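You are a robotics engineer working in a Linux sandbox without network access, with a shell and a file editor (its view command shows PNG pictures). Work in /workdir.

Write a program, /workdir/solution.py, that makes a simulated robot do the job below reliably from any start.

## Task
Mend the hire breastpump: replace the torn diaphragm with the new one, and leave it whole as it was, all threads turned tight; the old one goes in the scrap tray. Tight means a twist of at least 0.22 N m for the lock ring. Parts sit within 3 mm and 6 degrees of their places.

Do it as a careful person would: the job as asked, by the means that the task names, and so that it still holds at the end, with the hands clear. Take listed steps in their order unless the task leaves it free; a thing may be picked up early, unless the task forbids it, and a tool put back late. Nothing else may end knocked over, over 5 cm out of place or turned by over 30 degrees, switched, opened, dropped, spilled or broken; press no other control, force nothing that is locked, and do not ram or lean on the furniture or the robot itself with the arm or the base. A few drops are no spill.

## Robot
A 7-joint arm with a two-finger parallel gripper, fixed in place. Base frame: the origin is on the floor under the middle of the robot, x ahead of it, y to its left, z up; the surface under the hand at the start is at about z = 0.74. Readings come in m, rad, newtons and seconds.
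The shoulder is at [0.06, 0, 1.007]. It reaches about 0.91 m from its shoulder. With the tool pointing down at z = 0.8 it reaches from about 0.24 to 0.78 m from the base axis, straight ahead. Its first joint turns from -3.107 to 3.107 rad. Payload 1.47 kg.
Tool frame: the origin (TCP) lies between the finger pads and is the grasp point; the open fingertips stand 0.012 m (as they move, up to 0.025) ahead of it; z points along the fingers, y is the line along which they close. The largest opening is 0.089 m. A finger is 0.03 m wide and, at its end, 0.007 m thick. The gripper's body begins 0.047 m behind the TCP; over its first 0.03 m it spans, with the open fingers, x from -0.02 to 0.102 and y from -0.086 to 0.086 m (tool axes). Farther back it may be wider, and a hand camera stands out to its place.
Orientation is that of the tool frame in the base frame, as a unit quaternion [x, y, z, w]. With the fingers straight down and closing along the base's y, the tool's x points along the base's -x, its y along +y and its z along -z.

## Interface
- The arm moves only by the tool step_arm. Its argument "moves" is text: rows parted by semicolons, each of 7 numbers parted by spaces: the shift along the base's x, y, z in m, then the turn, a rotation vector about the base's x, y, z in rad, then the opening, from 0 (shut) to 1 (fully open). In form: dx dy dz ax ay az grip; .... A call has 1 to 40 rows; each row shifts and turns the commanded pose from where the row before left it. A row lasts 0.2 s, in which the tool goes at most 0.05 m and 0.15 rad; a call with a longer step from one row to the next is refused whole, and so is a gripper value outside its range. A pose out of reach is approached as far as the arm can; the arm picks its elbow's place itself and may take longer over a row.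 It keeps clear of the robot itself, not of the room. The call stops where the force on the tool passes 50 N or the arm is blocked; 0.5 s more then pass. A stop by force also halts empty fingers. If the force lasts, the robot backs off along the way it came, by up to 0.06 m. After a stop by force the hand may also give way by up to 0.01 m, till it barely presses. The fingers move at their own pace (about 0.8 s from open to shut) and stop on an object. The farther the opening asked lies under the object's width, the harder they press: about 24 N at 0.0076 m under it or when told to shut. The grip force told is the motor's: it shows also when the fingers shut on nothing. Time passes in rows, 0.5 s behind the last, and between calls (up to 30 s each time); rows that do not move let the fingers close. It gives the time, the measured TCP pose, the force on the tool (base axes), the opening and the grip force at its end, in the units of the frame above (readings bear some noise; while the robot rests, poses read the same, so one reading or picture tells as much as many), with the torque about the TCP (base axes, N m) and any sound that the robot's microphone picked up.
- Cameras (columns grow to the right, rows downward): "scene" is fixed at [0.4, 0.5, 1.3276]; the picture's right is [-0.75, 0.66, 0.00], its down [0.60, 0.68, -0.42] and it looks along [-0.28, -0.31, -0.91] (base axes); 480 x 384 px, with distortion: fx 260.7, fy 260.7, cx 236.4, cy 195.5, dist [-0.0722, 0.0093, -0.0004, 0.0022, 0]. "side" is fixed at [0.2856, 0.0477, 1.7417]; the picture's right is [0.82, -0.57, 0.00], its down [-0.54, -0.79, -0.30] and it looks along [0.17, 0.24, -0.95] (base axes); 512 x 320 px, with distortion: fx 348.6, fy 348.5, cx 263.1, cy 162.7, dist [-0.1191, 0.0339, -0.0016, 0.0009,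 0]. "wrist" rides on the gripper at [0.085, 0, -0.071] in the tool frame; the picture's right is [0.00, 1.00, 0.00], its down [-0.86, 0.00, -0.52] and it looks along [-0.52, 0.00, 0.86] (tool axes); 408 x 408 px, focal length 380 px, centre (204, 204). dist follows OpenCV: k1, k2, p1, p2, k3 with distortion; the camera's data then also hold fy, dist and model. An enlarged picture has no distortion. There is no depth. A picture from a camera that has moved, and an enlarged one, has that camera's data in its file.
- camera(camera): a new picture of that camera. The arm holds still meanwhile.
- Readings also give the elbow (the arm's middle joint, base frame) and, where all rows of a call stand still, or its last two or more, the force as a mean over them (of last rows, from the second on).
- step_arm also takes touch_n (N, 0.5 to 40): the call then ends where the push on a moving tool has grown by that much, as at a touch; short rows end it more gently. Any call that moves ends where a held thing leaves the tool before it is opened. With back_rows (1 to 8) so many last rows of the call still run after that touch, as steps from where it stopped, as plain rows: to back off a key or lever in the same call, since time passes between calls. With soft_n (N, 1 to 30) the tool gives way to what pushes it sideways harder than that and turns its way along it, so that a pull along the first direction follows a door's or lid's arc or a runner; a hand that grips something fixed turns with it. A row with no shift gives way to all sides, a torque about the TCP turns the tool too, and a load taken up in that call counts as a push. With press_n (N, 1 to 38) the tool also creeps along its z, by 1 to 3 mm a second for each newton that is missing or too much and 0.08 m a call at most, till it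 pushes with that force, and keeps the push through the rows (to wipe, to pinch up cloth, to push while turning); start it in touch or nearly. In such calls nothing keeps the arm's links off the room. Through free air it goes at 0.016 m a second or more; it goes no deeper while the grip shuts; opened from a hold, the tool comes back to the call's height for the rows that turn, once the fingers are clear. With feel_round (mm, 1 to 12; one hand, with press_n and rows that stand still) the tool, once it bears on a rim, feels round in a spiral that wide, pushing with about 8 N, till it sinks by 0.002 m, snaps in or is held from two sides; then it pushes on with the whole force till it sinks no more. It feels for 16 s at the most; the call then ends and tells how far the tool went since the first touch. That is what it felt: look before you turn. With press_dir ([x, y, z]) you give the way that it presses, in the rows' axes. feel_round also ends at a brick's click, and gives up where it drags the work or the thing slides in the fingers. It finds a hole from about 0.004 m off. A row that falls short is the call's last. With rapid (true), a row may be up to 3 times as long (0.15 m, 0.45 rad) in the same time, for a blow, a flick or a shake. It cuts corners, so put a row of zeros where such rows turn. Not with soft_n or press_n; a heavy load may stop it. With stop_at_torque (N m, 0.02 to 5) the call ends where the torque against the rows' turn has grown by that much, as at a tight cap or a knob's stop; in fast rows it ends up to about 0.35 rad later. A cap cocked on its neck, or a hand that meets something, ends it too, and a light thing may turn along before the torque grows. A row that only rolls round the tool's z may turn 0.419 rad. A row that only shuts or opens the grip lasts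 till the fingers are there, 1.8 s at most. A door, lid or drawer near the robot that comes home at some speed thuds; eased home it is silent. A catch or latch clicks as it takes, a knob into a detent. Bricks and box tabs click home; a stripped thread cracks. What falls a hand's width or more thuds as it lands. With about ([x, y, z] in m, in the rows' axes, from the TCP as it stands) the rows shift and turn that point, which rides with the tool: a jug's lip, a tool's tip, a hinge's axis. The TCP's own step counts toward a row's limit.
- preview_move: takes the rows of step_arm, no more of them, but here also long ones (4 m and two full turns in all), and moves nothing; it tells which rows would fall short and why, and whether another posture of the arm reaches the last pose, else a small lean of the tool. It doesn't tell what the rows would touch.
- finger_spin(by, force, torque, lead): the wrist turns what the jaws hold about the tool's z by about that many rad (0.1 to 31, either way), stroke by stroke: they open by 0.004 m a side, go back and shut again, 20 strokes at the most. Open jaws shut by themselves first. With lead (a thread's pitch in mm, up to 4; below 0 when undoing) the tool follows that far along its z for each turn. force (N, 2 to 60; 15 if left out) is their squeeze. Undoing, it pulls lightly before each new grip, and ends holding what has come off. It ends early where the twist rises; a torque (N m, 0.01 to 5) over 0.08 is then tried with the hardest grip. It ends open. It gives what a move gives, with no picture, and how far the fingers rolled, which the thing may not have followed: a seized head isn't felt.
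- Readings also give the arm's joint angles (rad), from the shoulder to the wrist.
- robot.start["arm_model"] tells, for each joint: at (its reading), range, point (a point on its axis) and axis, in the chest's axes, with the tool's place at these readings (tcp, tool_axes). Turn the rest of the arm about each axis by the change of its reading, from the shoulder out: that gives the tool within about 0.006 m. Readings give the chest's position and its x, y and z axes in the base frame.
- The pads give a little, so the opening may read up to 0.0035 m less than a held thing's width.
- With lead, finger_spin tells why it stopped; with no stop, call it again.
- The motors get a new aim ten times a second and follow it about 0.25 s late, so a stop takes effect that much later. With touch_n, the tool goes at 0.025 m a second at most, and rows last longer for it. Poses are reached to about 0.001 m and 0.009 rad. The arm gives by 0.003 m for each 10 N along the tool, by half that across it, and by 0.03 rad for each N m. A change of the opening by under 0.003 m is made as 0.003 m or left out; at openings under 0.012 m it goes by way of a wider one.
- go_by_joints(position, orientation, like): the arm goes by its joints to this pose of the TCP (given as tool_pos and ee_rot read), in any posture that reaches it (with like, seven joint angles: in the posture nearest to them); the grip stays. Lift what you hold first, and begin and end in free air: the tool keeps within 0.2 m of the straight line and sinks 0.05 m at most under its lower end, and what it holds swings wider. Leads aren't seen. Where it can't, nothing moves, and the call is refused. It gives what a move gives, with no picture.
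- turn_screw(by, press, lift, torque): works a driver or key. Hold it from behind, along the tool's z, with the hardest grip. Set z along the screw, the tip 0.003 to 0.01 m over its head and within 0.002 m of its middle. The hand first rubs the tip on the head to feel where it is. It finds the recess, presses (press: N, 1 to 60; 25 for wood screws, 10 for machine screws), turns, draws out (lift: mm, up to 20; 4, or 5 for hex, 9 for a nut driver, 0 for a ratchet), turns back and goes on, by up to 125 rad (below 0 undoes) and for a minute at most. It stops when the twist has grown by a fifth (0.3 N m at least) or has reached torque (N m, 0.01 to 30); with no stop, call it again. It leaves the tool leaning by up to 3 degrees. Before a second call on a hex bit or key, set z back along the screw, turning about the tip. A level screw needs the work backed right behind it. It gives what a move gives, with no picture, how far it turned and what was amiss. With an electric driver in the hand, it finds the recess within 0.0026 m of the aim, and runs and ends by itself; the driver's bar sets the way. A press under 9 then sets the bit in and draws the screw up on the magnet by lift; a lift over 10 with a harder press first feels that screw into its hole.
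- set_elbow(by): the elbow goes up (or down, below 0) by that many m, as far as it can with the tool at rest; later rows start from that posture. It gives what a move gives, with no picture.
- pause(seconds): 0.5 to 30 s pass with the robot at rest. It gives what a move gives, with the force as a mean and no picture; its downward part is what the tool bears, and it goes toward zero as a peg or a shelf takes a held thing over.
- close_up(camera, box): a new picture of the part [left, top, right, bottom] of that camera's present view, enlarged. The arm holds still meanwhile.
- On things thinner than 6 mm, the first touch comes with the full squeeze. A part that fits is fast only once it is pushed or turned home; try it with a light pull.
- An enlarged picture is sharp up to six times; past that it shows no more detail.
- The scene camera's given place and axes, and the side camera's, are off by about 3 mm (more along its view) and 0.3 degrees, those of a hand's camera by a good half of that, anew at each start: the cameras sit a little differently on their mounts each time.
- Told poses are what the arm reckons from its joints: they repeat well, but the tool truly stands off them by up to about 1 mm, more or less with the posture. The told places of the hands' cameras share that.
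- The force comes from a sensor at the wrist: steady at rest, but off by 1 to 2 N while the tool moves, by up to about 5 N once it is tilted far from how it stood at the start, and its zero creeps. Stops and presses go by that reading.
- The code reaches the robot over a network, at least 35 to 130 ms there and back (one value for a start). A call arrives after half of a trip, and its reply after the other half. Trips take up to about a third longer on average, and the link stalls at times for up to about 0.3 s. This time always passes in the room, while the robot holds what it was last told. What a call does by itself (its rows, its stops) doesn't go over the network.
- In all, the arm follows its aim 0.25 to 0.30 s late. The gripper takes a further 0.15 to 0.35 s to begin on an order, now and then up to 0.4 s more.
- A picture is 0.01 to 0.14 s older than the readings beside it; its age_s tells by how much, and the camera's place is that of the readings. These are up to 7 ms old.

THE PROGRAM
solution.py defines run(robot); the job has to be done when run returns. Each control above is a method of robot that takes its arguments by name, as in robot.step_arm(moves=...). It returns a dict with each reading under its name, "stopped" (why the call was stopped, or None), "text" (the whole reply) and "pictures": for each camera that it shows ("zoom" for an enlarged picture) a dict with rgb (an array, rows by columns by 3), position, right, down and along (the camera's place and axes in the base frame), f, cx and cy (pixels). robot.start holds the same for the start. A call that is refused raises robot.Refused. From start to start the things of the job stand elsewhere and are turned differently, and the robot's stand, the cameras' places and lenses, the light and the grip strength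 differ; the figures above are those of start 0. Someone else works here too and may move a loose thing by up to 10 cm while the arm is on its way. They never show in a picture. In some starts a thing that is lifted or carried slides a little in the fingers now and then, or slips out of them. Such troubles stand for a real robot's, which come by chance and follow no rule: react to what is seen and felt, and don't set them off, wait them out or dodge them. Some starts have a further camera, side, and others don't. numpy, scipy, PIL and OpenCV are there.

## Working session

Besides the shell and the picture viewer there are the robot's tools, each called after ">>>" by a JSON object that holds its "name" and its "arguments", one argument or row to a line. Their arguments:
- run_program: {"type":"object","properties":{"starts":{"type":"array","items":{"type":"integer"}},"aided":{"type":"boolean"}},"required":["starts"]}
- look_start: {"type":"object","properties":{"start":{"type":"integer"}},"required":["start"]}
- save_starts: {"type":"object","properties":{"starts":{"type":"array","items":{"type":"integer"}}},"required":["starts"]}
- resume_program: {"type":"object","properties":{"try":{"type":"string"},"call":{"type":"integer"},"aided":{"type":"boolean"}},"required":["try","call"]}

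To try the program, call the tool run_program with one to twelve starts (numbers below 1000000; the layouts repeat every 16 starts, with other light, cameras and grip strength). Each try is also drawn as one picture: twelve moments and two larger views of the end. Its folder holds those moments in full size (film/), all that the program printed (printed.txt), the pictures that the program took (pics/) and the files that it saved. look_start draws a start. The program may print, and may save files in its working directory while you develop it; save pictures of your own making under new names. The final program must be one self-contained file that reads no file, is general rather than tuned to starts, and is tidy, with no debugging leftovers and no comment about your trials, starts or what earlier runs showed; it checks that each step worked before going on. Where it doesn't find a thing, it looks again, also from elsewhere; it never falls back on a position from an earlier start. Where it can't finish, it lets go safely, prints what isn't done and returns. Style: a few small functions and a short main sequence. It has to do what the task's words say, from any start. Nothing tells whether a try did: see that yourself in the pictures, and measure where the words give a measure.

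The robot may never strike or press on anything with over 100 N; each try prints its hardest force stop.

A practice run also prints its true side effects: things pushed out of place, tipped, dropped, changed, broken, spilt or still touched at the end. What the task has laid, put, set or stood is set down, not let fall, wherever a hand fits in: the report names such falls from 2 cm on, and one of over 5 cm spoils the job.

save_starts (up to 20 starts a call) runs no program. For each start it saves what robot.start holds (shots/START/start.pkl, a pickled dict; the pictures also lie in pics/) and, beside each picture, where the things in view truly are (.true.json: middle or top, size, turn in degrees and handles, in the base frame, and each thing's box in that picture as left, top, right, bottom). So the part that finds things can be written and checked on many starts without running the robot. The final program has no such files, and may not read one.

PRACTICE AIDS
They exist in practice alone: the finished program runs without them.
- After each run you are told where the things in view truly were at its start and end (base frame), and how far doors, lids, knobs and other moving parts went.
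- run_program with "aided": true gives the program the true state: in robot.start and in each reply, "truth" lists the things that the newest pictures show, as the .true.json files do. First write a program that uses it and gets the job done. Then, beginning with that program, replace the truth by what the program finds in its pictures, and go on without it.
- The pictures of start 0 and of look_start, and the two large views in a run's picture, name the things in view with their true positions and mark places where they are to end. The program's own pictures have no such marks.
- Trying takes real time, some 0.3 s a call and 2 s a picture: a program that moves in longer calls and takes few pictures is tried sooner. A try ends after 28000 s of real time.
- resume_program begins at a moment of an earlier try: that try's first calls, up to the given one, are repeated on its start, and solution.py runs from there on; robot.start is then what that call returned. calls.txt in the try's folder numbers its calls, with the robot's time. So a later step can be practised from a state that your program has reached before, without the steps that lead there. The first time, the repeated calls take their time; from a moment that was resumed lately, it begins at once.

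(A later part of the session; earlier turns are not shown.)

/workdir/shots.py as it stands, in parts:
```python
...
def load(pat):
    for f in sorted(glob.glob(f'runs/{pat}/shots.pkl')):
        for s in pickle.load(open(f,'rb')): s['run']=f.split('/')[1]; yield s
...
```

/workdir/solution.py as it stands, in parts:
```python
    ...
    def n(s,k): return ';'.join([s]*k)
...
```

```bash
cd /workdir && cat aided.py && cat spy.py && cat base.txt
```

```text
import numpy as np, cv2
from scipy import ndimage
from scipy.spatial.transform import Rotation
TABLE=0.74; OPEN=0.0888; SH=np.array([0.06,0,1.007]); UP=np.array([0,0,1.])
DOWN=Rotation.from_quat([0,1,0,0])
def tip(w): return 0.012+np.sqrt(0.055**2-(0.035465-(OPEN-w)/2)**2)-0.042039
def project(pic,P):
    q=(np.asarray(P,float)-pic['position'])@np.array([pic['right'],pic['down'],pic['along']]).T
    z=np.maximum(q[...,2],1e-3); x,y=q[...,0]/z,q[...,1]/z
    k1,k2,p1,p2,k3=pic.get('dist',[0]*5); r=np.minimum(x*x+y*y,3); s=1+r*(k1+r*(k2+r*k3))
    return np.stack([pic['cx']+pic['f']*(x*s+2*p1*x*y+p2*(r+2*x*x)),pic['cy']+pic.get('fy',pic['f'])*(y*s+p1*(r+2*y*y)+2*p2*x*y)],-1)
def azimuth(p): return np.arctan2(p[1]-SH[1],p[0]-SH[0])
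def radius(p): return np.hypot(p[...,1]-SH[1],p[...,0]-SH[0])
def lean_for(p):
    for lean in np.arange(0,0.9,0.02):
        c,s=np.cos(lean),np.sin(lean)
        if np.hypot(radius(p)-0.247*s-0.076*c,p[2]-SH[2]+0.247*c-0.076*s)<0.63: break
    return lean
def attitude(p,roll,lean=None):
    return Rotation.from_euler('ZYZ',[azimuth(p),-(lean_for(p) if lean is None else lean),np.pi-roll])*DOWN
class Arm:
    def __init__(s,robot): s.robot=robot; s.jaw=OPEN; s.read(robot.start,True)
    def read(s,r,sync=False):
        s.r=r; s.pos=np.array(r['tool_pos']); s.rot=Rotation.from_quat(r['ee_rot'])
        if sync or r['stopped'] or np.linalg.norm(s.pos-s.aim)>0.003: s.aim,s.aim_rot=s.pos,s.rot
        return r
    def go(s,p,rot=None,step=0.025,**k):
        rot=s.aim_rot if rot is None else rot
        d=p-s.aim; a=(rot*s.aim_rot.inv()).as_rotvec()
        n=min(40,int(max(np.linalg.norm(d)/step,np.linalg.norm(a)/0.12))+1)
        s.aim,s.aim_rot=np.array(p),rot
        return s.read(s.robot.step_arm(moves=';'.join([' '.join('%.6f'%v for v in [*d/n,*a/n,s.jaw/OPEN])]*n),**k))
    def grip(s,w): s.jaw=w; return s.go(s.aim)
    def joints(s,p,roll):
        rot=attitude(p,roll); s.aim,s.aim_rot=p,rot
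        s.read(s.robot.go_by_joints(position=list(p),orientation=list(rot.as_quat()),like=[azimuth(p),0,0,1.9,0,1.3,roll]))
def at(p,z): return np.array([p[0],p[1],z])
def run(robot):
    a=Arm(robot); T=robot.T
    def foot(n): return at(T[n]['centre'],T[n]['foot_top_z'][0])
    def shot(tag): robot.tag=tag; robot.log.append('## '+tag); robot.camera(camera='wrist')
    G=np.stack(np.meshgrid(np.arange(-.3,1,.01),np.arange(-.9,.9,.01),[TABLE],indexing='ij'),-1)[:,:,0]
    free=np.zeros(G.shape[:2],bool)
    for c in ('scene','side'):
        if c not in robot.start['pictures']: continue
        pic=robot.start['pictures'][c]; L=np.log(cv2.blur(pic['rgb'],(3,3))+1.)
        m=(L[...,2]-L[...,0]>0.15)&(abs(2*L[...,1]-L[...,0]-L[...,2])<0.14)
        uv=project(pic,G); free|=ndimage.map_coordinates(m*1.,[uv[...,1],uv[...,0]],order=1)>.5
    room=ndimage.distance_transform_edt(free)*.01
    def park():
        ok=(room>0.075)&(radius(G)>0.3)&(radius(G)<0.62)
        for n in ('lock ring','new diaphragm','scrap tray'): ok&=np.linalg.norm(G-at(foot(n),TABLE),axis=-1)>0.13
        P=G[ok]; return P[np.argmin(np.linalg.norm(P-neck(),axis=1)+0.5*radius(P))]
    def neck():
        t=T['hire breastpump']; y=np.radians(t['yaw']); return at(np.array(t['centre'])+0.012*np.array([-np.sin(y),np.cos(y),0]),0.824)
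    def roll(p): return 0 if lean_for(p)>0 else -1.57
    def travel(p,rot):
        z=max(0.91,p[2])
        if a.aim[2]<0.9: a.go(at(a.aim,z))
        a.go(at(p,z),rot)
        if p[2]<z: a.go(p)
    def look(p,tag,lean=None):
        rot=attitude(p+0.1*UP,roll(p),lean); travel(p+0.015*UP-rot.apply([0.03,0,0.08]),rot); shot(tag)
    SPEC={'lock ring':(0.06,0.002),'pump dome':(0.04,0.006),'torn diaphragm':(0.012,0.0155),'new diaphragm':(0.012,0.0155)}
    def pick(n):
        w,h=SPEC[n]
        for i in range(3):
            p=foot(n); look(p,'look '+n)
            if np.linalg.norm(p-foot(n))>0.005: continue
            a.grip(min(OPEN,w+0.024))
            lean=lean_for(p+0.04*UP); rot=attitude(p,roll(p),lean)
            q=p+h*UP-rot.apply([-0.015*min(1,lean/0.5),0,tip(w)])
            a.go(q+0.03*UP,rot); a.go(q,step=0.01)
            if np.linalg.norm(p-foot(n))<0.005: break
        a.grip(w-0.009)
    def held(): return a.r['gripper_width']>a.jaw+0.004
    def put(n,where,tag):
        a.go(a.aim+0.05*UP,step=0.01); shot('held '+n)
        upright=a.aim_rot
        for i in range(3):
            if not held(): return False
            p=where(); look(p,'target '+tag+' '+n)
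            if np.linalg.norm(p-where())<0.005: break
        if not held(): return False
        rot=attitude(p,roll(p))
        if tag=='neck':
            x=upright.apply([1,0,0]); lean=np.arccos(min(1,-upright.apply(UP)[2]))
            if lean>0.02: rot=attitude(p,0,lean)
        size=T[n]['size'][2]
        rel=a.rot.inv().apply(np.array(T[n]['centre'])-a.pos)
        a.go(p+(size/2+0.045)*UP-rot.apply(rel),rot); shot('over '+tag+' '+n)
        if not held(): return False
        rel=a.rot.inv().apply(np.array(T[n]['centre'])-a.pos); p=where()
        q=p+size/2*UP-rot.apply(rel)
        a.go(at(q,a.aim[2])); a.go(q-0.006*UP,step=0.004,touch_n=3); shot('down '+tag+' '+n)
        a.grip(min(OPEN,SPEC[n][0]+0.02)); a.go(a.aim+0.04*UP); look(foot(n),'placed '+tag+' '+n)
        return True
    def move(n,where,tag,first=None):
        for i in range(3):
            pick(n)
            if first and i==0: first()
            if put(n,where,tag): return
            print('LOST',n); robot.pause(seconds=1); shot('lost '+n); robot.camera(camera='scene'); print(T[n]); a.grip(OPEN)
            if T[n]['tilt']>20:
                look(foot(n),'tipped '+n); raise StopIteration
    def unscrew():
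        for i in range(3):
            r=a.read(robot.finger_spin(by=-22,force=30,torque=1.0,lead=-3),True)
            if r['stopped']: break
        print('unscrew',r['stopped'],r.get('fingers rolled'))
    def peel():
        a.go(a.aim+0.007*UP,step=0.004); t0=a.r['time']
        for i in range(12):
            up=T['torn diaphragm']['centre'][2]>0.831
            if i==0 or not up: shot('cling' if up else 'nocling')
            if not up: break
            a.read(robot.pause(seconds=8))
        print('cling',a.r['time']-t0)
    print('tight',T['lock ring']['yaw']-T['hire breastpump']['yaw'],T['lock ring']['foot_top_z'])
    a.go(at(a.aim,1.08)); a.joints(at(neck(),1.05),-1.57); shot('overview'); print(T['leaflet'])
    try:
        s1=park(); move('lock ring',lambda:s1,'table',unscrew)
        s2=park(); move('pump dome',lambda:s2,'table',peel)
        move('torn diaphragm',lambda:foot('scrap tray')+0.004*UP,'tray')
        move('new diaphragm',lambda:neck()-0.011*UP,'neck')
        move('pump dome',lambda:neck()+0.0025*UP,'neck')
        move('lock ring',lambda:neck()-0.002*UP,'neck')
    except StopIteration: return
    print('ring on',T['lock ring'])
    p=neck(); a.go(at(p,0.89)); a.go(at(p,foot('lock ring')[2]+0.001+tip(0.06)),step=0.01)
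    for i in range(2):
        r=a.read(robot.finger_spin(by=25,force=30,torque=0.35,lead=3),True)
        if r['stopped']: break
    print('tighten',r['stopped'],r.get('fingers rolled'),T['lock ring']['yaw']-T['hire breastpump']['yaw'],T['lock ring']['foot_top_z'])
    a.grip(OPEN); a.go(at(a.aim,0.92)); look(foot('lock ring'),'final lock ring')

# ---- development wrapper
import pickle as _pk
class Spy:
    def __init__(s,robot):
        s.robot=robot; s.start=robot.start; s.Refused=robot.Refused; s.T={}; s.n=0; s.shots=[]; s.log=[]; s.last=robot.start; s.tag=''; s.note('start',{},robot.start)
    def note(s,name,k,r):
        if 'tool_pos' in r: s.last=r
        L=s.last; ch=[]
        for t in r.get('truth') or []:
            if 'centre' not in t: continue
            o=s.T.get(t['name']); s.T[t['name']]=t
            if o is None or np.linalg.norm(np.subtract(o['centre'],t['centre']))>0.0012 or abs(o['tilt']-t['tilt'])>1:
                rel=Rotation.from_quat(L['ee_rot']).inv().apply(np.subtract(t['centre'],L['tool_pos']))
                ch.append('%s %s tilt%d yaw%d'%(t['name'],t['centre'],t['tilt'],t['yaw'])+(' rel%s'%np.round(rel*1000,1) if np.linalg.norm(rel)<0.04 else ''))
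        kk={a:b for a,b in k.items() if a not in('moves','position','orientation','like')}
        extra=[l for l in r['text'].split('\n') if l.split(':')[0] not in s.start and not l.startswith(('joints allow','mean f','taken','stopped'))] if name not in ('close_up',) else []
        s.log.append('%d %s%s '%(s.n,name,kk or '')+('t%.0f %s F%s w%.4f/%.0f j%s'%(L['time'],L['tool_pos'],L['contact_force'],L['gripper_width'],L['grip_force'],np.round(L['joint angles'],1)[[0,2,6]]) if 'tool_pos' in r else '')+(' STOP:'+r['stopped'][:110] if r['stopped'] else '')+(' %s'%extra if extra else '')+''.join('\n        '+c for c in ch))
        for c,p in r['pictures'].items(): s.shots.append(dict(n=s.n,cam=c,tag=s.tag,pic=dict(p),T=dict(s.T),pos=L['tool_pos'],rot=L['ee_rot'],w=L['gripper_width']))
    def __getattr__(s,name):
        def f(**k):
            s.n+=1
            try: r=getattr(s.robot,name)(**k)
            except s.Refused as e:
                s.log.append('%d %s REFUSED %s'%(s.n,name,e)); raise
            s.note(name,k,r); return r
        return f
_run=run
def run(robot):
    spy=Spy(robot)
    try: _run(spy)
    finally:
        open('log.txt','w').write('\n'.join(spy.log)); _pk.dump(spy.shots,open('shots.pkl','wb'))
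import numpy as np
def run(robot):
    g=[0.349]; log=[]
    def row(s,**k):
        r=robot.step_arm(moves=';'.join(x+' %.3f'%g[0] for x in s.split(';')),**k)
        T={t['name']:t for t in r['truth']}; a,b=T['pump dome'],T['torn diaphragm']
        log.append('F%s T%.2f dz%.0f yaw%d/%d t%d/%d'%(r['contact_force'],r['wrist_torque'][2],1000*(a['centre'][2]-b['centre'][2]),a['yaw'],b['yaw'],a['tilt'],b['tilt']))
        return a['centre'][2]-b['centre'][2]>0.0225
    def n(s,k): return ';'.join([s]*k)
    def check(name):
        ok=row(n('0 0 0.004 0 0 0',2)); print(name,ok,' | '.join(log)); log.clear()
        if not ok: row(n('0 0 -0.004 0 0 0',2)); log.clear()
        return ok
    def rubtwist():
        row('0 0 0.002 0 0 0;0.002 0 0 0 0 0;0.002 0 0 0 0 0'); row(n('0 0 0 0 0 0.1',3)); row(n('0 0 0 0 0 -0.1',3)); row('-0.004 0 0 0 0 0;0 0 -0.002 0 0 0')
    def drag():
        for x,y in((4,0),(0,4),(-4,0),(0,-4)):
            row('%f %f 0 0 0 0;0 0 0 0 0 0;'%(x/1000,y/1000)+n('0 0 0.0005 0 0 0',6)); row('%f %f 0 0 0 0;0 0 -0.003 0 0 0'%(-x/1000,-y/1000)); log.pop()
    def tilt():
        row('0 0 0.003 0 0 0;0 0 0 0.06 0 0;0 0 0 0.06 0 0',about=[0,0,-0.03]); row('0 0 0 -0.12 0 0;0 0 -0.003 0 0 0',about=[0,0.0036,-0.03])
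    def rattle():
        row('0 0 0.005 0 0 0;0 0.004 0 0 0 0;'+n('0 -0.008 0 0 0 0;0 0.008 0 0 0 0',5)+';0 -0.004 0 0 0 0;0 0 -0.005 0 0 0')
    def presstwist():
        row(n('0 0 -0.002 0 0 0',2)); row(n('0 0 0 0 0 0.1',3)); row(n('0 0 0 0 0 -0.1',3)); row(n('0 0 0.002 0 0 0',2))
    def twist():
        row(n('0 0 -0.001 0 0 0',1)); row(n('0 0 0 0 0 0.1',4)); row(n('0 0 0 0 0 -0.1',4)); row(n('0 0 0.001 0 0 0',1))
```

```bash
cd /workdir && ls && ls runs* | head -80; cat ev.py shots.py lg an.py
```

```text
aided.py
an.py
base.txt
col.py
dims.py
dump.py
ev.py
ims.pkl
lg
lib0.py
mont.py
pics
runs
shots
shots.py
solution.py
spy.py
start0
vis.py
002_start0
003_start0
004_start0
005_start0
006_start0
007_start0
008_start0
009_start0
010_start0
011_start0
012_start0
012_start12
012_start5
013_start1
013_start10
013_start11
013_start13
013_start14
013_start2
013_start3
013_start4
013_start6
013_start7
013_start8
013_start9
014_start4
015_start4
016_start4
from vis import *
import shots,sys,time,collections
P={'lock ring':RING,'pump dome':DOME,'new diaphragm':NEW,'torn diaphragm':TORN}
def foot(s,n):
    t=s['T'][n]; return np.array(t['centre'])-[0,0,t['size'][2]/2]
def view(s,d=np.zeros(3)):
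    R=Rotation.from_quat(s['rot']); return View(s['pic'],R.apply(d),finger_corners(np.array(s['pos']),R,s['w'])),R
def draw(v,part,f):
    im=cv2.resize(v.picture['rgb'],None,fx=2,fy=2); im[cv2.resize(v.clear,None,fx=2,fy=2)==0]//=2
    for p in v.pixels(edge_points(v,part,f.foot[None],f.rot)[0][0]): cv2.circle(im,tuple(np.round(p*2+.5).astype(int).tolist()),2,(0,255,0),-1)
    return im
if __name__=='__main__':
    runs=collections.defaultdict(list)
    for s in shots.load(sys.argv[1]):
        if s['cam']=='wrist' and s['tag']: runs[s['run']].append(s)
    res=collections.defaultdict(list); ims=collections.defaultdict(list)
    for run,S in runs.items():
        E=[]
        for s in S:
            n=[k for k in P if s['tag'].endswith(k)]
            if n and s['tag'].startswith('look') and s['T'][n[0]]['tilt']<2 and n[0]!='pump dome':
                v,R=view(s); t=foot(s,n[0]); f=spot(v,P[n[0]],t,0.01,[t[2]])
                if f.score>.5: f=refine(v,P[n[0]],f.foot,f.rot,np.eye(3)); E.append(R.inv().apply(t-f.foot))
        if not E: continue
        d=np.median(E,0); print(run,np.round(d*1000,1),end='; ')
        for s in S:
            n=[k for k in P if s['tag'].endswith(k)]
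            if not n or s['T'][n[0]]['tilt']>2: continue
            n=n[0]; v,R=view(s,d); t=foot(s,n); k=s['tag'].split()[0]; jobs=[]
            if k in('look','placed','final'): jobs.append((P[n],t))
            elif k in('target','over','held') and np.linalg.norm(t-s['pos'])<.05 and abs(s['w']-P[n].width)<.003:
                f=spot_held(v,P[n],t+R.apply([.002,0,-.002]),UPRIGHT,R); key='%s %s'%(s['tag'][:-len(n)],n)
                res[key].append([*R.inv().apply(f.foot-t)*1000,np.degrees(R.inv().apply(f.rot.as_rotvec())[1]),f.score]); ims[key].append((cv2.resize(draw(v,P[n],f),(408,408),interpolation=cv2.INTER_AREA),run+' %.2f'%f.score))
            if s['tag']=='target neck new diaphragm': jobs.append((NECK,at(foot(S[0],'torn diaphragm'),PUMP_TOP)))
            for part,t in jobs:
                f=spot(v,part,t+[.01,.01,0],0.03,[t[2]]); g=refine(v,part,f.foot,f.rot,np.eye(3)); key='lying %s %s'%(part.name,'pump' if t[2]>.8 else 'table')
                res[key].append([*R.inv().apply(f.foot-t)[:2]*1000,(g.foot-t)[2]*1000,0,f.score]); ims[key].append((cv2.resize(draw(v,part,f),(408,408),interpolation=cv2.INTER_AREA),run+' %.2f'%f.score))
    print(); np.set_printoptions(precision=2,suppress=True)
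    for k,r in sorted(res.items()):
        r=np.array(r); m=np.median(r,0); print('%-30s n%d med'%(k,len(r)),m,'mad',1.48*np.median(abs(r-m),0)[:4],'minscore',np.sort(r[:,4])[:3])
    import pickle; pickle.dump(dict(ims),open('ims.pkl','wb')) if len(sys.argv)>2 else 0
import pickle,glob,sys,re,numpy as np
from PIL import Image, ImageDraw
def load(pat):
    for f in sorted(glob.glob(f'runs/{pat}/shots.pkl')):
        for s in pickle.load(open(f,'rb')): s['run']=f.split('/')[1]; yield s
def sheet(items,out='pics/a.png',cols=5,size=300):
    rows=(len(items)+cols-1)//cols; M=Image.new('RGB',(cols*size,rows*size))
    for i,(rgb,label) in enumerate(items):
        im=Image.fromarray(rgb); k=size/max(im.size); im=im.resize((int(im.width*k),int(im.height*k)),Image.LANCZOS)
        ImageDraw.Draw(im).text((2,2),label,fill=(255,0,0)); M.paste(im,(i%cols*size,i//cols*size))
    M.save(out)
if __name__=='__main__':
    it=[(s['pic']['rgb'],'%s #%d %s'%(s['run'],s['n'],s['tag'])) for s in load(sys.argv[1]) if re.search(sys.argv[2],'%s %s #%d;'%(s['tag'],s['cam'],s['n']))]
    print(len(it)); sheet(it[:int(sys.argv[5]) if len(sys.argv)>5 else 40],cols=int(sys.argv[3]),size=int(sys.argv[4]))
#!/bin/bash
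# lg RUN FROM_PATTERN NLINES : compact log view
sed -n "/$2/,\$p" runs/$1/log.txt | grep -v "camera{\|close_up" | sed -e 's/step_arm//' -e 's/ j\[[^]]*\]//' -e 's/diaphragm/d/g' -e 's/the force on the tool changed by as much.*/touch/' -e 's/, /,/g' -e 's/\([^0-9]\)0\./\1./g' -e 's/^        /  /' | cut -c1-170 | head -$3
import re,glob,sys,numpy as np
for f in sorted(glob.glob('runs/%s/log.txt'%sys.argv[1])):
    L=open(f).read().split('\n'); tag='';j='';js=[];pos={};rel={};ev=[];cur=''
    for l in L:
        if l.startswith('##'):
            tag=l[3:]
            if tag in('overview','held lock ring','look pump dome','look new diaphragm'): js.append(j)
        elif l[0]!=' ':
            cur=l; m=re.search(r' j\[([^]]*)\]',l)
            if m: j=m.group(1).split()[1]
            if 'left the tool' in l: ev.append('DROP#%s after %s'%(l.split()[0],tag))
            m=re.search(r' w([\d.]+)/(\d+)',l)
            if m: hold=int(m.group(2))>8
            if not hold: rel={}
        else:
            m=re.match(r'\s+([a-z ]+) (\[.*?\]) tilt(\d+) yaw(-?\d+)( rel\[(.*)\])?',l); n=m.group(1); p=np.array(eval(m.group(2)))
            if m.group(6) and hold:
                r=np.array(m.group(6).split(),float)
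                if n in rel and np.linalg.norm(r-rel[n])>2 and 'spin' not in cur and 'cling' not in tag: ev.append('slide#%s %s %s t%s'%(cur.split()[0],n,np.round(r-rel[n],1),m.group(3)))
                rel[n]=r
            elif not hold and n in pos and np.linalg.norm(p-pos[n])>.02 and 'spin' not in cur: ev.append('moved#%s %s %s t%s (%s)'%(cur.split()[0],n,np.round(p-pos[n],3),m.group(3),tag))
            pos[n]=p
    print(f.split('/')[1],'j3',*js[:5],'|','; '.join(ev[:int(sys.argv[2]) if len(sys.argv)>2 else 4]))
```

```bash
cd /workdir && cat mont.py && python3 mont.py pics/a.png 4 480 $(for i in 0 1 2 3 4 5 6 7 8 9 10 11 12 13 14 15; do echo shots/$i/pics/*scene.png; done); ls shots/*/pics | grep -c side.png; cat shots/0/pics/*scene.true.json | head -c 2500
```

```text
import sys
from PIL import Image, ImageDraw
def mont(files,out,cols=4,size=400):
    rows=(len(files)+cols-1)//cols
    M=Image.new('RGB',(cols*size,rows*size))
    for i,f in enumerate(files):
        im=Image.open(f).convert('RGB'); k=size/max(im.size); im=im.resize((int(im.width*k),int(im.height*k)),Image.LANCZOS)
        ImageDraw.Draw(im).text((2,2),'/'.join(f.split('/')[-3:]).replace('pics/',''),fill=(255,255,0))
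        M.paste(im,(i%cols*size,i//cols*size))
    M.save(out)
if __name__=='__main__':
    mont(sys.argv[4:],sys.argv[1],int(sys.argv[2]),int(sys.argv[3]))
16
{"time_s": 0.0, "things": [{"name": "hire breastpump", "centre": [0.267, 0.35, 0.782], "size": [0.21, 0.15, 0.084], "yaw": -74.0, "tilt": 0, "foot_top_z": [0.74, 0.824], "box": [177, 166, 293, 271]}, {"name": "new diaphragm", "centre": [0.32, 0.581, 0.754], "size": [0.052, 0.052, 0.029], "yaw": -122.0, "tilt": 0, "foot_top_z": [0.74, 0.769], "box": [279, 302, 304, 330]}, {"name": "pump dome", "centre": [0.279, 0.353, 0.843], "size": [0.052, 0.052, 0.034], "yaw": -74.0, "tilt": 0, "foot_top_z": [0.826, 0.86], "box": [222, 200, 242, 222]}, {"name": "lock ring", "centre": [0.279, 0.353, 0.824], "size": [0.06, 0.06, 0.017], "yaw": -74.0, "tilt": 0, "foot_top_z": [0.816, 0.833], "box": [217, 198, 246, 228]}, {"name": "torn diaphragm", "centre": [0.279, 0.353, 0.827], "size": [0.052, 0.052, 0.029], "yaw": -74.0, "tilt": 0, "foot_top_z": [0.813, 0.842], "box": [222, 204, 241, 222]}, {"name": "scrap", "top": [0.46, 0.206, 0.744], "size": [0.114, 0.094], "yaw": 72.0}, {"name": "scrap tray", "centre": [0.46, 0.206, 0.754], "size": [0.12, 0.1, 0.028], "yaw": 72.0, "tilt": 0, "foot_top_z": [0.74, 0.768], "box": [104, 197, 161, 260]}]}
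```

View /workdir/pics/a.png

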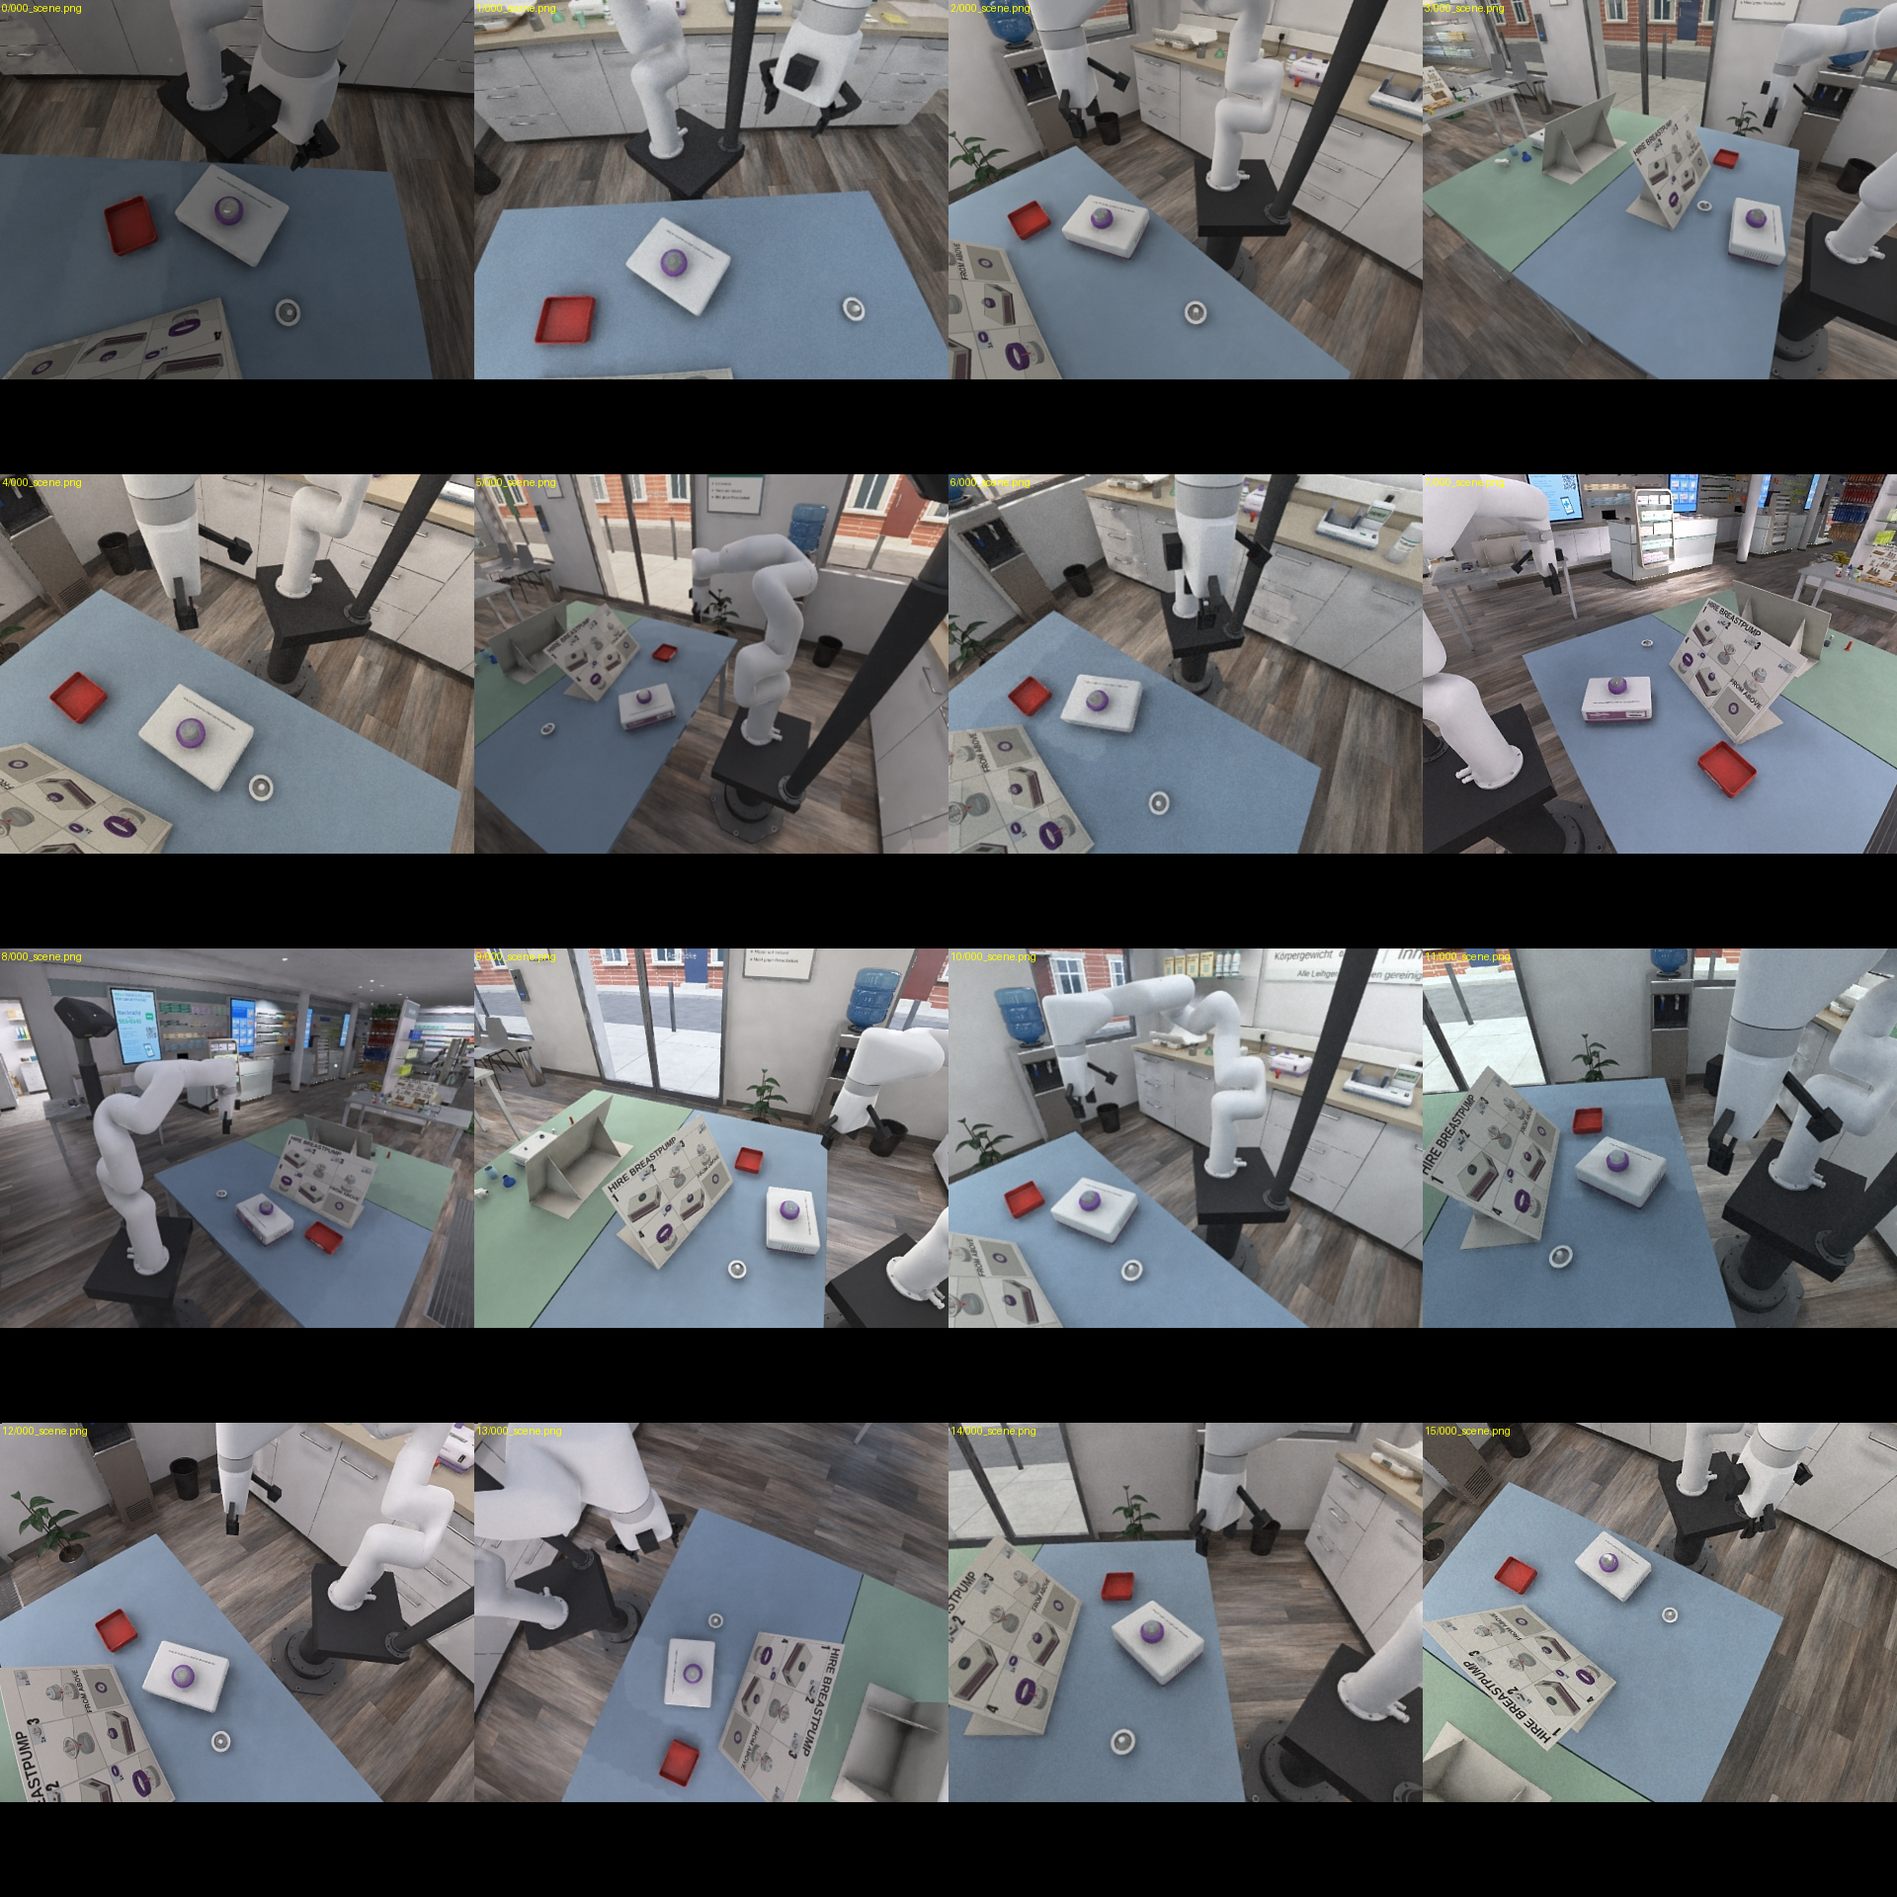

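```bash
cd /workdir && cat > t1.py <<'E'
import shots,numpy as np,pickle
seen=set()
for s in shots.load('0*'):
    if s['cam']=='zoom' and s['pic']['rgb'].shape not in seen: seen.add(s['pic']['rgb'].shape); print(s['run'],s['pic']['rgb'].shape,{k:v for k,v in s['pic'].items() if k!='rgb'})
    if s['tag']=='overview':
        T=s['T'];L=T['leaflet'];y=np.radians(L['yaw']);R=np.array([[np.cos(y),np.sin(y)],[-np.sin(y),np.cos(y)]])
        f=lambda p:np.round(R@(np.array(p[:2])-L['centre'][:2]),2)
        print(s['run'],'sh',f([.06,0]),*[(n[:4],*f(T[n]['centre']).tolist(),round(float(np.hypot(T[n]['centre'][0]-.06,T[n]['centre'][1])),2)) for n in('lock ring','new diaphragm','scrap tray')])
st=pickle.load(open('shots/0/start.pkl','rb')); print([j['range'] for j in st['arm_model']['joints']] if 'joints' in st['arm_model'] else st['arm_model'])
print([ 'side' in pickle.load(open(f'shots/{i}/start.pkl','rb'))['pictures'] for i in range(16)])
E
python3 t1.py; ls runs/00[2-4]*/pics | head -20
```

```text
012_start0 sh [-0.33 -0.66] ('lock', -0.28, -0.25, 0.42) ('new ', -0.34, -0.03, 0.64) ('scra', -0.05, -0.31, 0.45)
012_start12 sh [-0.01 -0.89] ('lock', 0.03, -0.27, 0.62) ('new ', -0.16, -0.27, 0.64) ('scra', 0.31, -0.16, 0.8)
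012_start5 sh [-0.17 -0.8 ] ('lock', -0.18, -0.33, 0.46) ('new ', -0.39, 0.01, 0.84) ('scra', 0.18, -0.26, 0.64)
013_start1 sh [-0.06 -0.77] ('lock', -0.1, -0.31, 0.46) ('new ', -0.52, -0.18, 0.74) ('scra', 0.16, -0.21, 0.6)
013_start10 sh [-0.05 -0.76] ('lock', 0.11, -0.31, 0.48) ('new ', -0.1, -0.28, 0.49) ('scra', 0.35, -0.17, 0.71)
013_start11 sh [-0.1  -0.79] ('lock', -0.05, -0.3, 0.5) ('new ', -0.26, -0.15, 0.66) ('scra', 0.24, -0.2, 0.69)
013_start13 sh [ 0.01 -0.84] ('lock', 0.0, -0.26, 0.58) ('new ', -0.19, -0.26, 0.62) ('scra', 0.3, -0.2, 0.71)
013_start14 sh [-0.16 -0.86] ('lock', 0.01, -0.34, 0.55) ('new ', -0.23, -0.28, 0.59) ('scra', 0.27, -0.21, 0.78)
013_start2 sh [-0.03 -0.81] ('lock', 0.04, -0.36, 0.46) ('new ', -0.3, -0.39, 0.5) ('scra', 0.26, -0.19, 0.69)
013_start3 sh [-0.02 -0.63] ('lock', -0.11, -0.33, 0.31) ('new ', -0.06, -0.15, 0.47) ('scra', 0.3, -0.14, 0.58)
013_start4 sh [-0.25 -0.89] ('lock', -0.18, -0.26, 0.63) ('new ', -0.35, -0.23, 0.66) ('scra', 0.16, -0.25, 0.76)
013_start6 sh [ 0.18 -0.85] ('lock', 0.05, -0.33, 0.54) ('new ', -0.26, -0.27, 0.73) ('scra', 0.28, -0.17, 0.69)
runs/002_start0/pics:
000_scene.json
000_scene.png
000_side.json
000_side.png
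000_wrist.json
000_wrist.png
001_zoom.json
001_zoom.png
002_zoom.json
002_zoom.png
003_zoom.json
003_zoom.png
004_zoom.json
004_zoom.png
006_zoom.json
006_zoom.png
010_zoom.json
010_zoom.png
015_zoom.jsonTraceback (most recent call last):
  File "/workdir/t1.py", line 8, in <module>
    print(s['run'],'sh',f([.06,0]),*[(n[:4],*f(T[n]['centre']).tolist(),round(float(np.hypot(T[n]['centre'][0]-.06,T[n]['centre'][1])),2)) for n in('lock ring','new diaphragm','scrap tray')])
                                               ~^^^
KeyError: 'scrap tray'
```

>>> {"name": "save_starts", "arguments": {
  "starts": [16,17,18,19,20,21,22,23,24,25,26,27,28,29,30,31,32,33,34,35]
}}

```text
shots/16: start.pkl, pics/000_scene.true.json, pics/000_wrist.true.json, pics/000_side.true.json
shots/17: start.pkl, pics/000_scene.true.json, pics/000_wrist.true.json, pics/000_side.true.json
shots/18: start.pkl, pics/000_scene.true.json, pics/000_wrist.true.json, pics/000_side.true.json
shots/19: start.pkl, pics/000_scene.true.json, pics/000_wrist.true.json, pics/000_side.true.json
shots/20: start.pkl, pics/000_scene.true.json, pics/000_wrist.true.json, pics/000_side.true.json
shots/21: start.pkl, pics/000_scene.true.json, pics/000_wrist.true.json, pics/000_side.true.json
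shots/22: start.pkl, pics/000_scene.true.json, pics/000_wrist.true.json, pics/000_side.true.json
shots/23: start.pkl, pics/000_scene.true.json, pics/000_wrist.true.json, pics/000_side.true.json
shots/24: start.pkl, pics/000_scene.true.json, pics/000_wrist.true.json, pics/000_side.true.json
shots/25: start.pkl, pics/000_scene.true.json, pics/000_wrist.true.json, pics/000_side.true.json
shots/26: start.pkl, pics/000_scene.true.json, pics/000_wrist.true.json, pics/000_side.true.json
shots/27: start.pkl, pics/000_scene.true.json, pics/000_wrist.true.json, pics/000_side.true.json
shots/28: start.pkl, pics/000_scene.true.json, pics/000_wrist.true.json, pics/000_side.true.json
shots/29: start.pkl, pics/000_scene.true.json, pics/000_wrist.true.json, pics/000_side.true.json
shots/30: start.pkl, pics/000_scene.true.json, pics/000_wrist.true.json, pics/000_side.true.json
shots/31: start.pkl, pics/000_scene.true.json, pics/000_wrist.true.json, pics/000_side.true.json
shots/32: start.pkl, pics/000_scene.true.json, pics/000_wrist.true.json, pics/000_side.true.json
shots/33: start.pkl, pics/000_scene.true.json, pics/000_wrist.true.json, pics/000_side.true.json
shots/34: start.pkl, pics/000_scene.true.json, pics/000_wrist.true.json, pics/000_side.true.json
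shots/35: start.pkl, pics/000_scene.true.json, pics/000_wrist.true.json, pics/000_side.true.json
```

```bash
cd /workdir && cat runs/002_start0/pics/001_zoom.json; echo; grep close_up runs/002_start0/calls.txt | head -3 | cut -c1-200; python3 -c "
from PIL import Image
print([Image.open('runs/002_start0/pics/00%d_zoom.png'%i).size for i in (1,2,3,4)])
import pickle,json,numpy as np
st=pickle.load(open('shots/0/start.pkl','rb')); m=st['arm_model']; print([j['range'] for j in m['joints']] if 'joints' in m else m)
print([ int('side' in pickle.load(open(f'shots/{i}/start.pkl','rb'))['pictures']) for i in range(36)])
for i in (0,16,32,3,19,35):
    s=pickle.load(open(f'shots/{i}/start.pkl','rb')); print(i,s['tool_pos'],[(c,np.round(p['position'],2).tolist(),p['rgb'].shape[:2],round(p['f'])) for c,p in s['pictures'].items()],[t['centre'] for t in json.load(open(f'shots/{i}/pics/000_scene.true.json'))['things'] if t['name'] in('lock ring','new diaphragm')])
"; python3 mont.py pics/a.png 5 320 $(for i in `seq 16 35`; do echo shots/$i/pics/*side.png; done)
```

```text
{"position": [0.2856, 0.0477, 1.7417], "right": [0.8247, -0.5656, 0.0], "down": [-0.5402, -0.7876, -0.2965], "along": [0.1677, 0.2445, -0.955], "f": 829.3, "cx": 214.2, "cy": 374.1, "age_s": 0.043}
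1 0.1 s close_up
2 0.3 s close_up
3 0.5 s close_up
[(512, 320), (512, 320), (512, 320), (512, 320)]
{'at': [1.23918, -0.28274, -0.01501, 2.21238, -0.00576, 1.21335, -1.91323], 'range': [[-3.05433, 3.05433], [-2.02458, 2.05949], [-3.05433, 3.05433], [-0.05236, 3.15905], [-3.05433, 3.05433], [-1.65806, 3.10669], [-3.05433, 3.05433]], 'point': [[0.06, 0.0, 0.0], [0.06, 0.0, 0.0], [0.0334, -0.0773, 0.2814], [0.0505, -0.0299, 0.296], [0.1684, 0.2975, 0.2483], [0.1684, 0.2975, 0.2483], [0.1941, 0.3688, 0.1512]], 'axis': [[0.0, 0.0, 1.0], [-0.9455, 0.3256, 0.0], [-0.0909, -0.2638, 0.9603], [-0.9407, 0.3392, 0.0042], [0.3162, 0.8813, -0.3512], [-0.9414, 0.3373, -0.0012], [0.0006, -0.0018, -1.0]], 'slides': [False, False, False, False, False, False, False], 'tcp': [0.1942, 0.3686, 0.0014], 'tool_axes': [[-1.0, 0.0016, -0.0006], [0.0016, 1.0, -0.0018], [0.0006, -0.0018, -1.0]]}
[1, 1, 1, 1, 1, 1, 1, 1, 1, 1, 1, 1, 1, 1, 1, 1, 1, 1, 1, 1, 1, 1, 1, 1, 1, 1, 1, 1, 1, 1, 1, 1, 1, 1, 1, 1]
0 [0.1943, 0.3684, 1.0082] [('scene', [0.4, 0.5, 1.33], (384, 480), 261), ('wrist', [0.11, 0.37, 1.08], (408, 408), 380), ('side', [0.29, 0.05, 1.74], (320, 512), 349)] [[0.32, 0.581, 0.754], [0.279, 0.353, 0.824]]
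16 [0.4143, 0.337, 1.0439] [('scene', [0.22, 0.65, 1.33], (384, 480), 225), ('wrist', [0.33, 0.34, 1.11], (408, 408), 380), ('side', [0.51, 0.47, 1.75], (320, 512), 345)] [[0.32, 0.581, 0.754], [0.279, 0.353, 0.824]]
32 [0.4182, 0.2734, 1.0362] [('scene', [0.05, 0.5, 1.33], (384, 480), 256), ('wrist', [0.33, 0.27, 1.11], (408, 408), 380), ('side', [-0.12, 0.23, 2.03], (320, 512), 395)] [[0.32, 0.581, 0.754], [0.279, 0.353, 0.824]]
3 [0.4153, -0.2044, 1.0205] [('scene', [0.4, 0.65, 1.33], (384, 480), 225), ('wrist', [0.33, -0.2, 1.09], (408, 408), 380), ('side', [-0.02, -0.07, 2.06], (320, 512), 395)] [[0.532, 0.05, 0.754], [0.357, 0.099, 0.824]]
19 [0.3941, -0.1912, 1.1043] [('scene', [0.05, -0.65, 1.49], (384, 480), 246), ('wrist', [0.31, -0.19, 1.17], (408, 408), 380), ('side', [0.09, -0.02, 1.72], (320, 512), 395)] [[0.532, 0.05, 0.754], [0.357, 0.099, 0.824]]
35 [0.4401, 0.0154, 1.0078] [('scene', [0.05, 0.5, 1.33], (384, 480), 212), ('wrist', [0.35, 0.01, 1.08], (408, 408), 380), ('side', [0.47, 0.1, 1.74], (320, 512), 336)] [[0.532, 0.05, 0.754], [0.357, 0.099, 0.824]]
```

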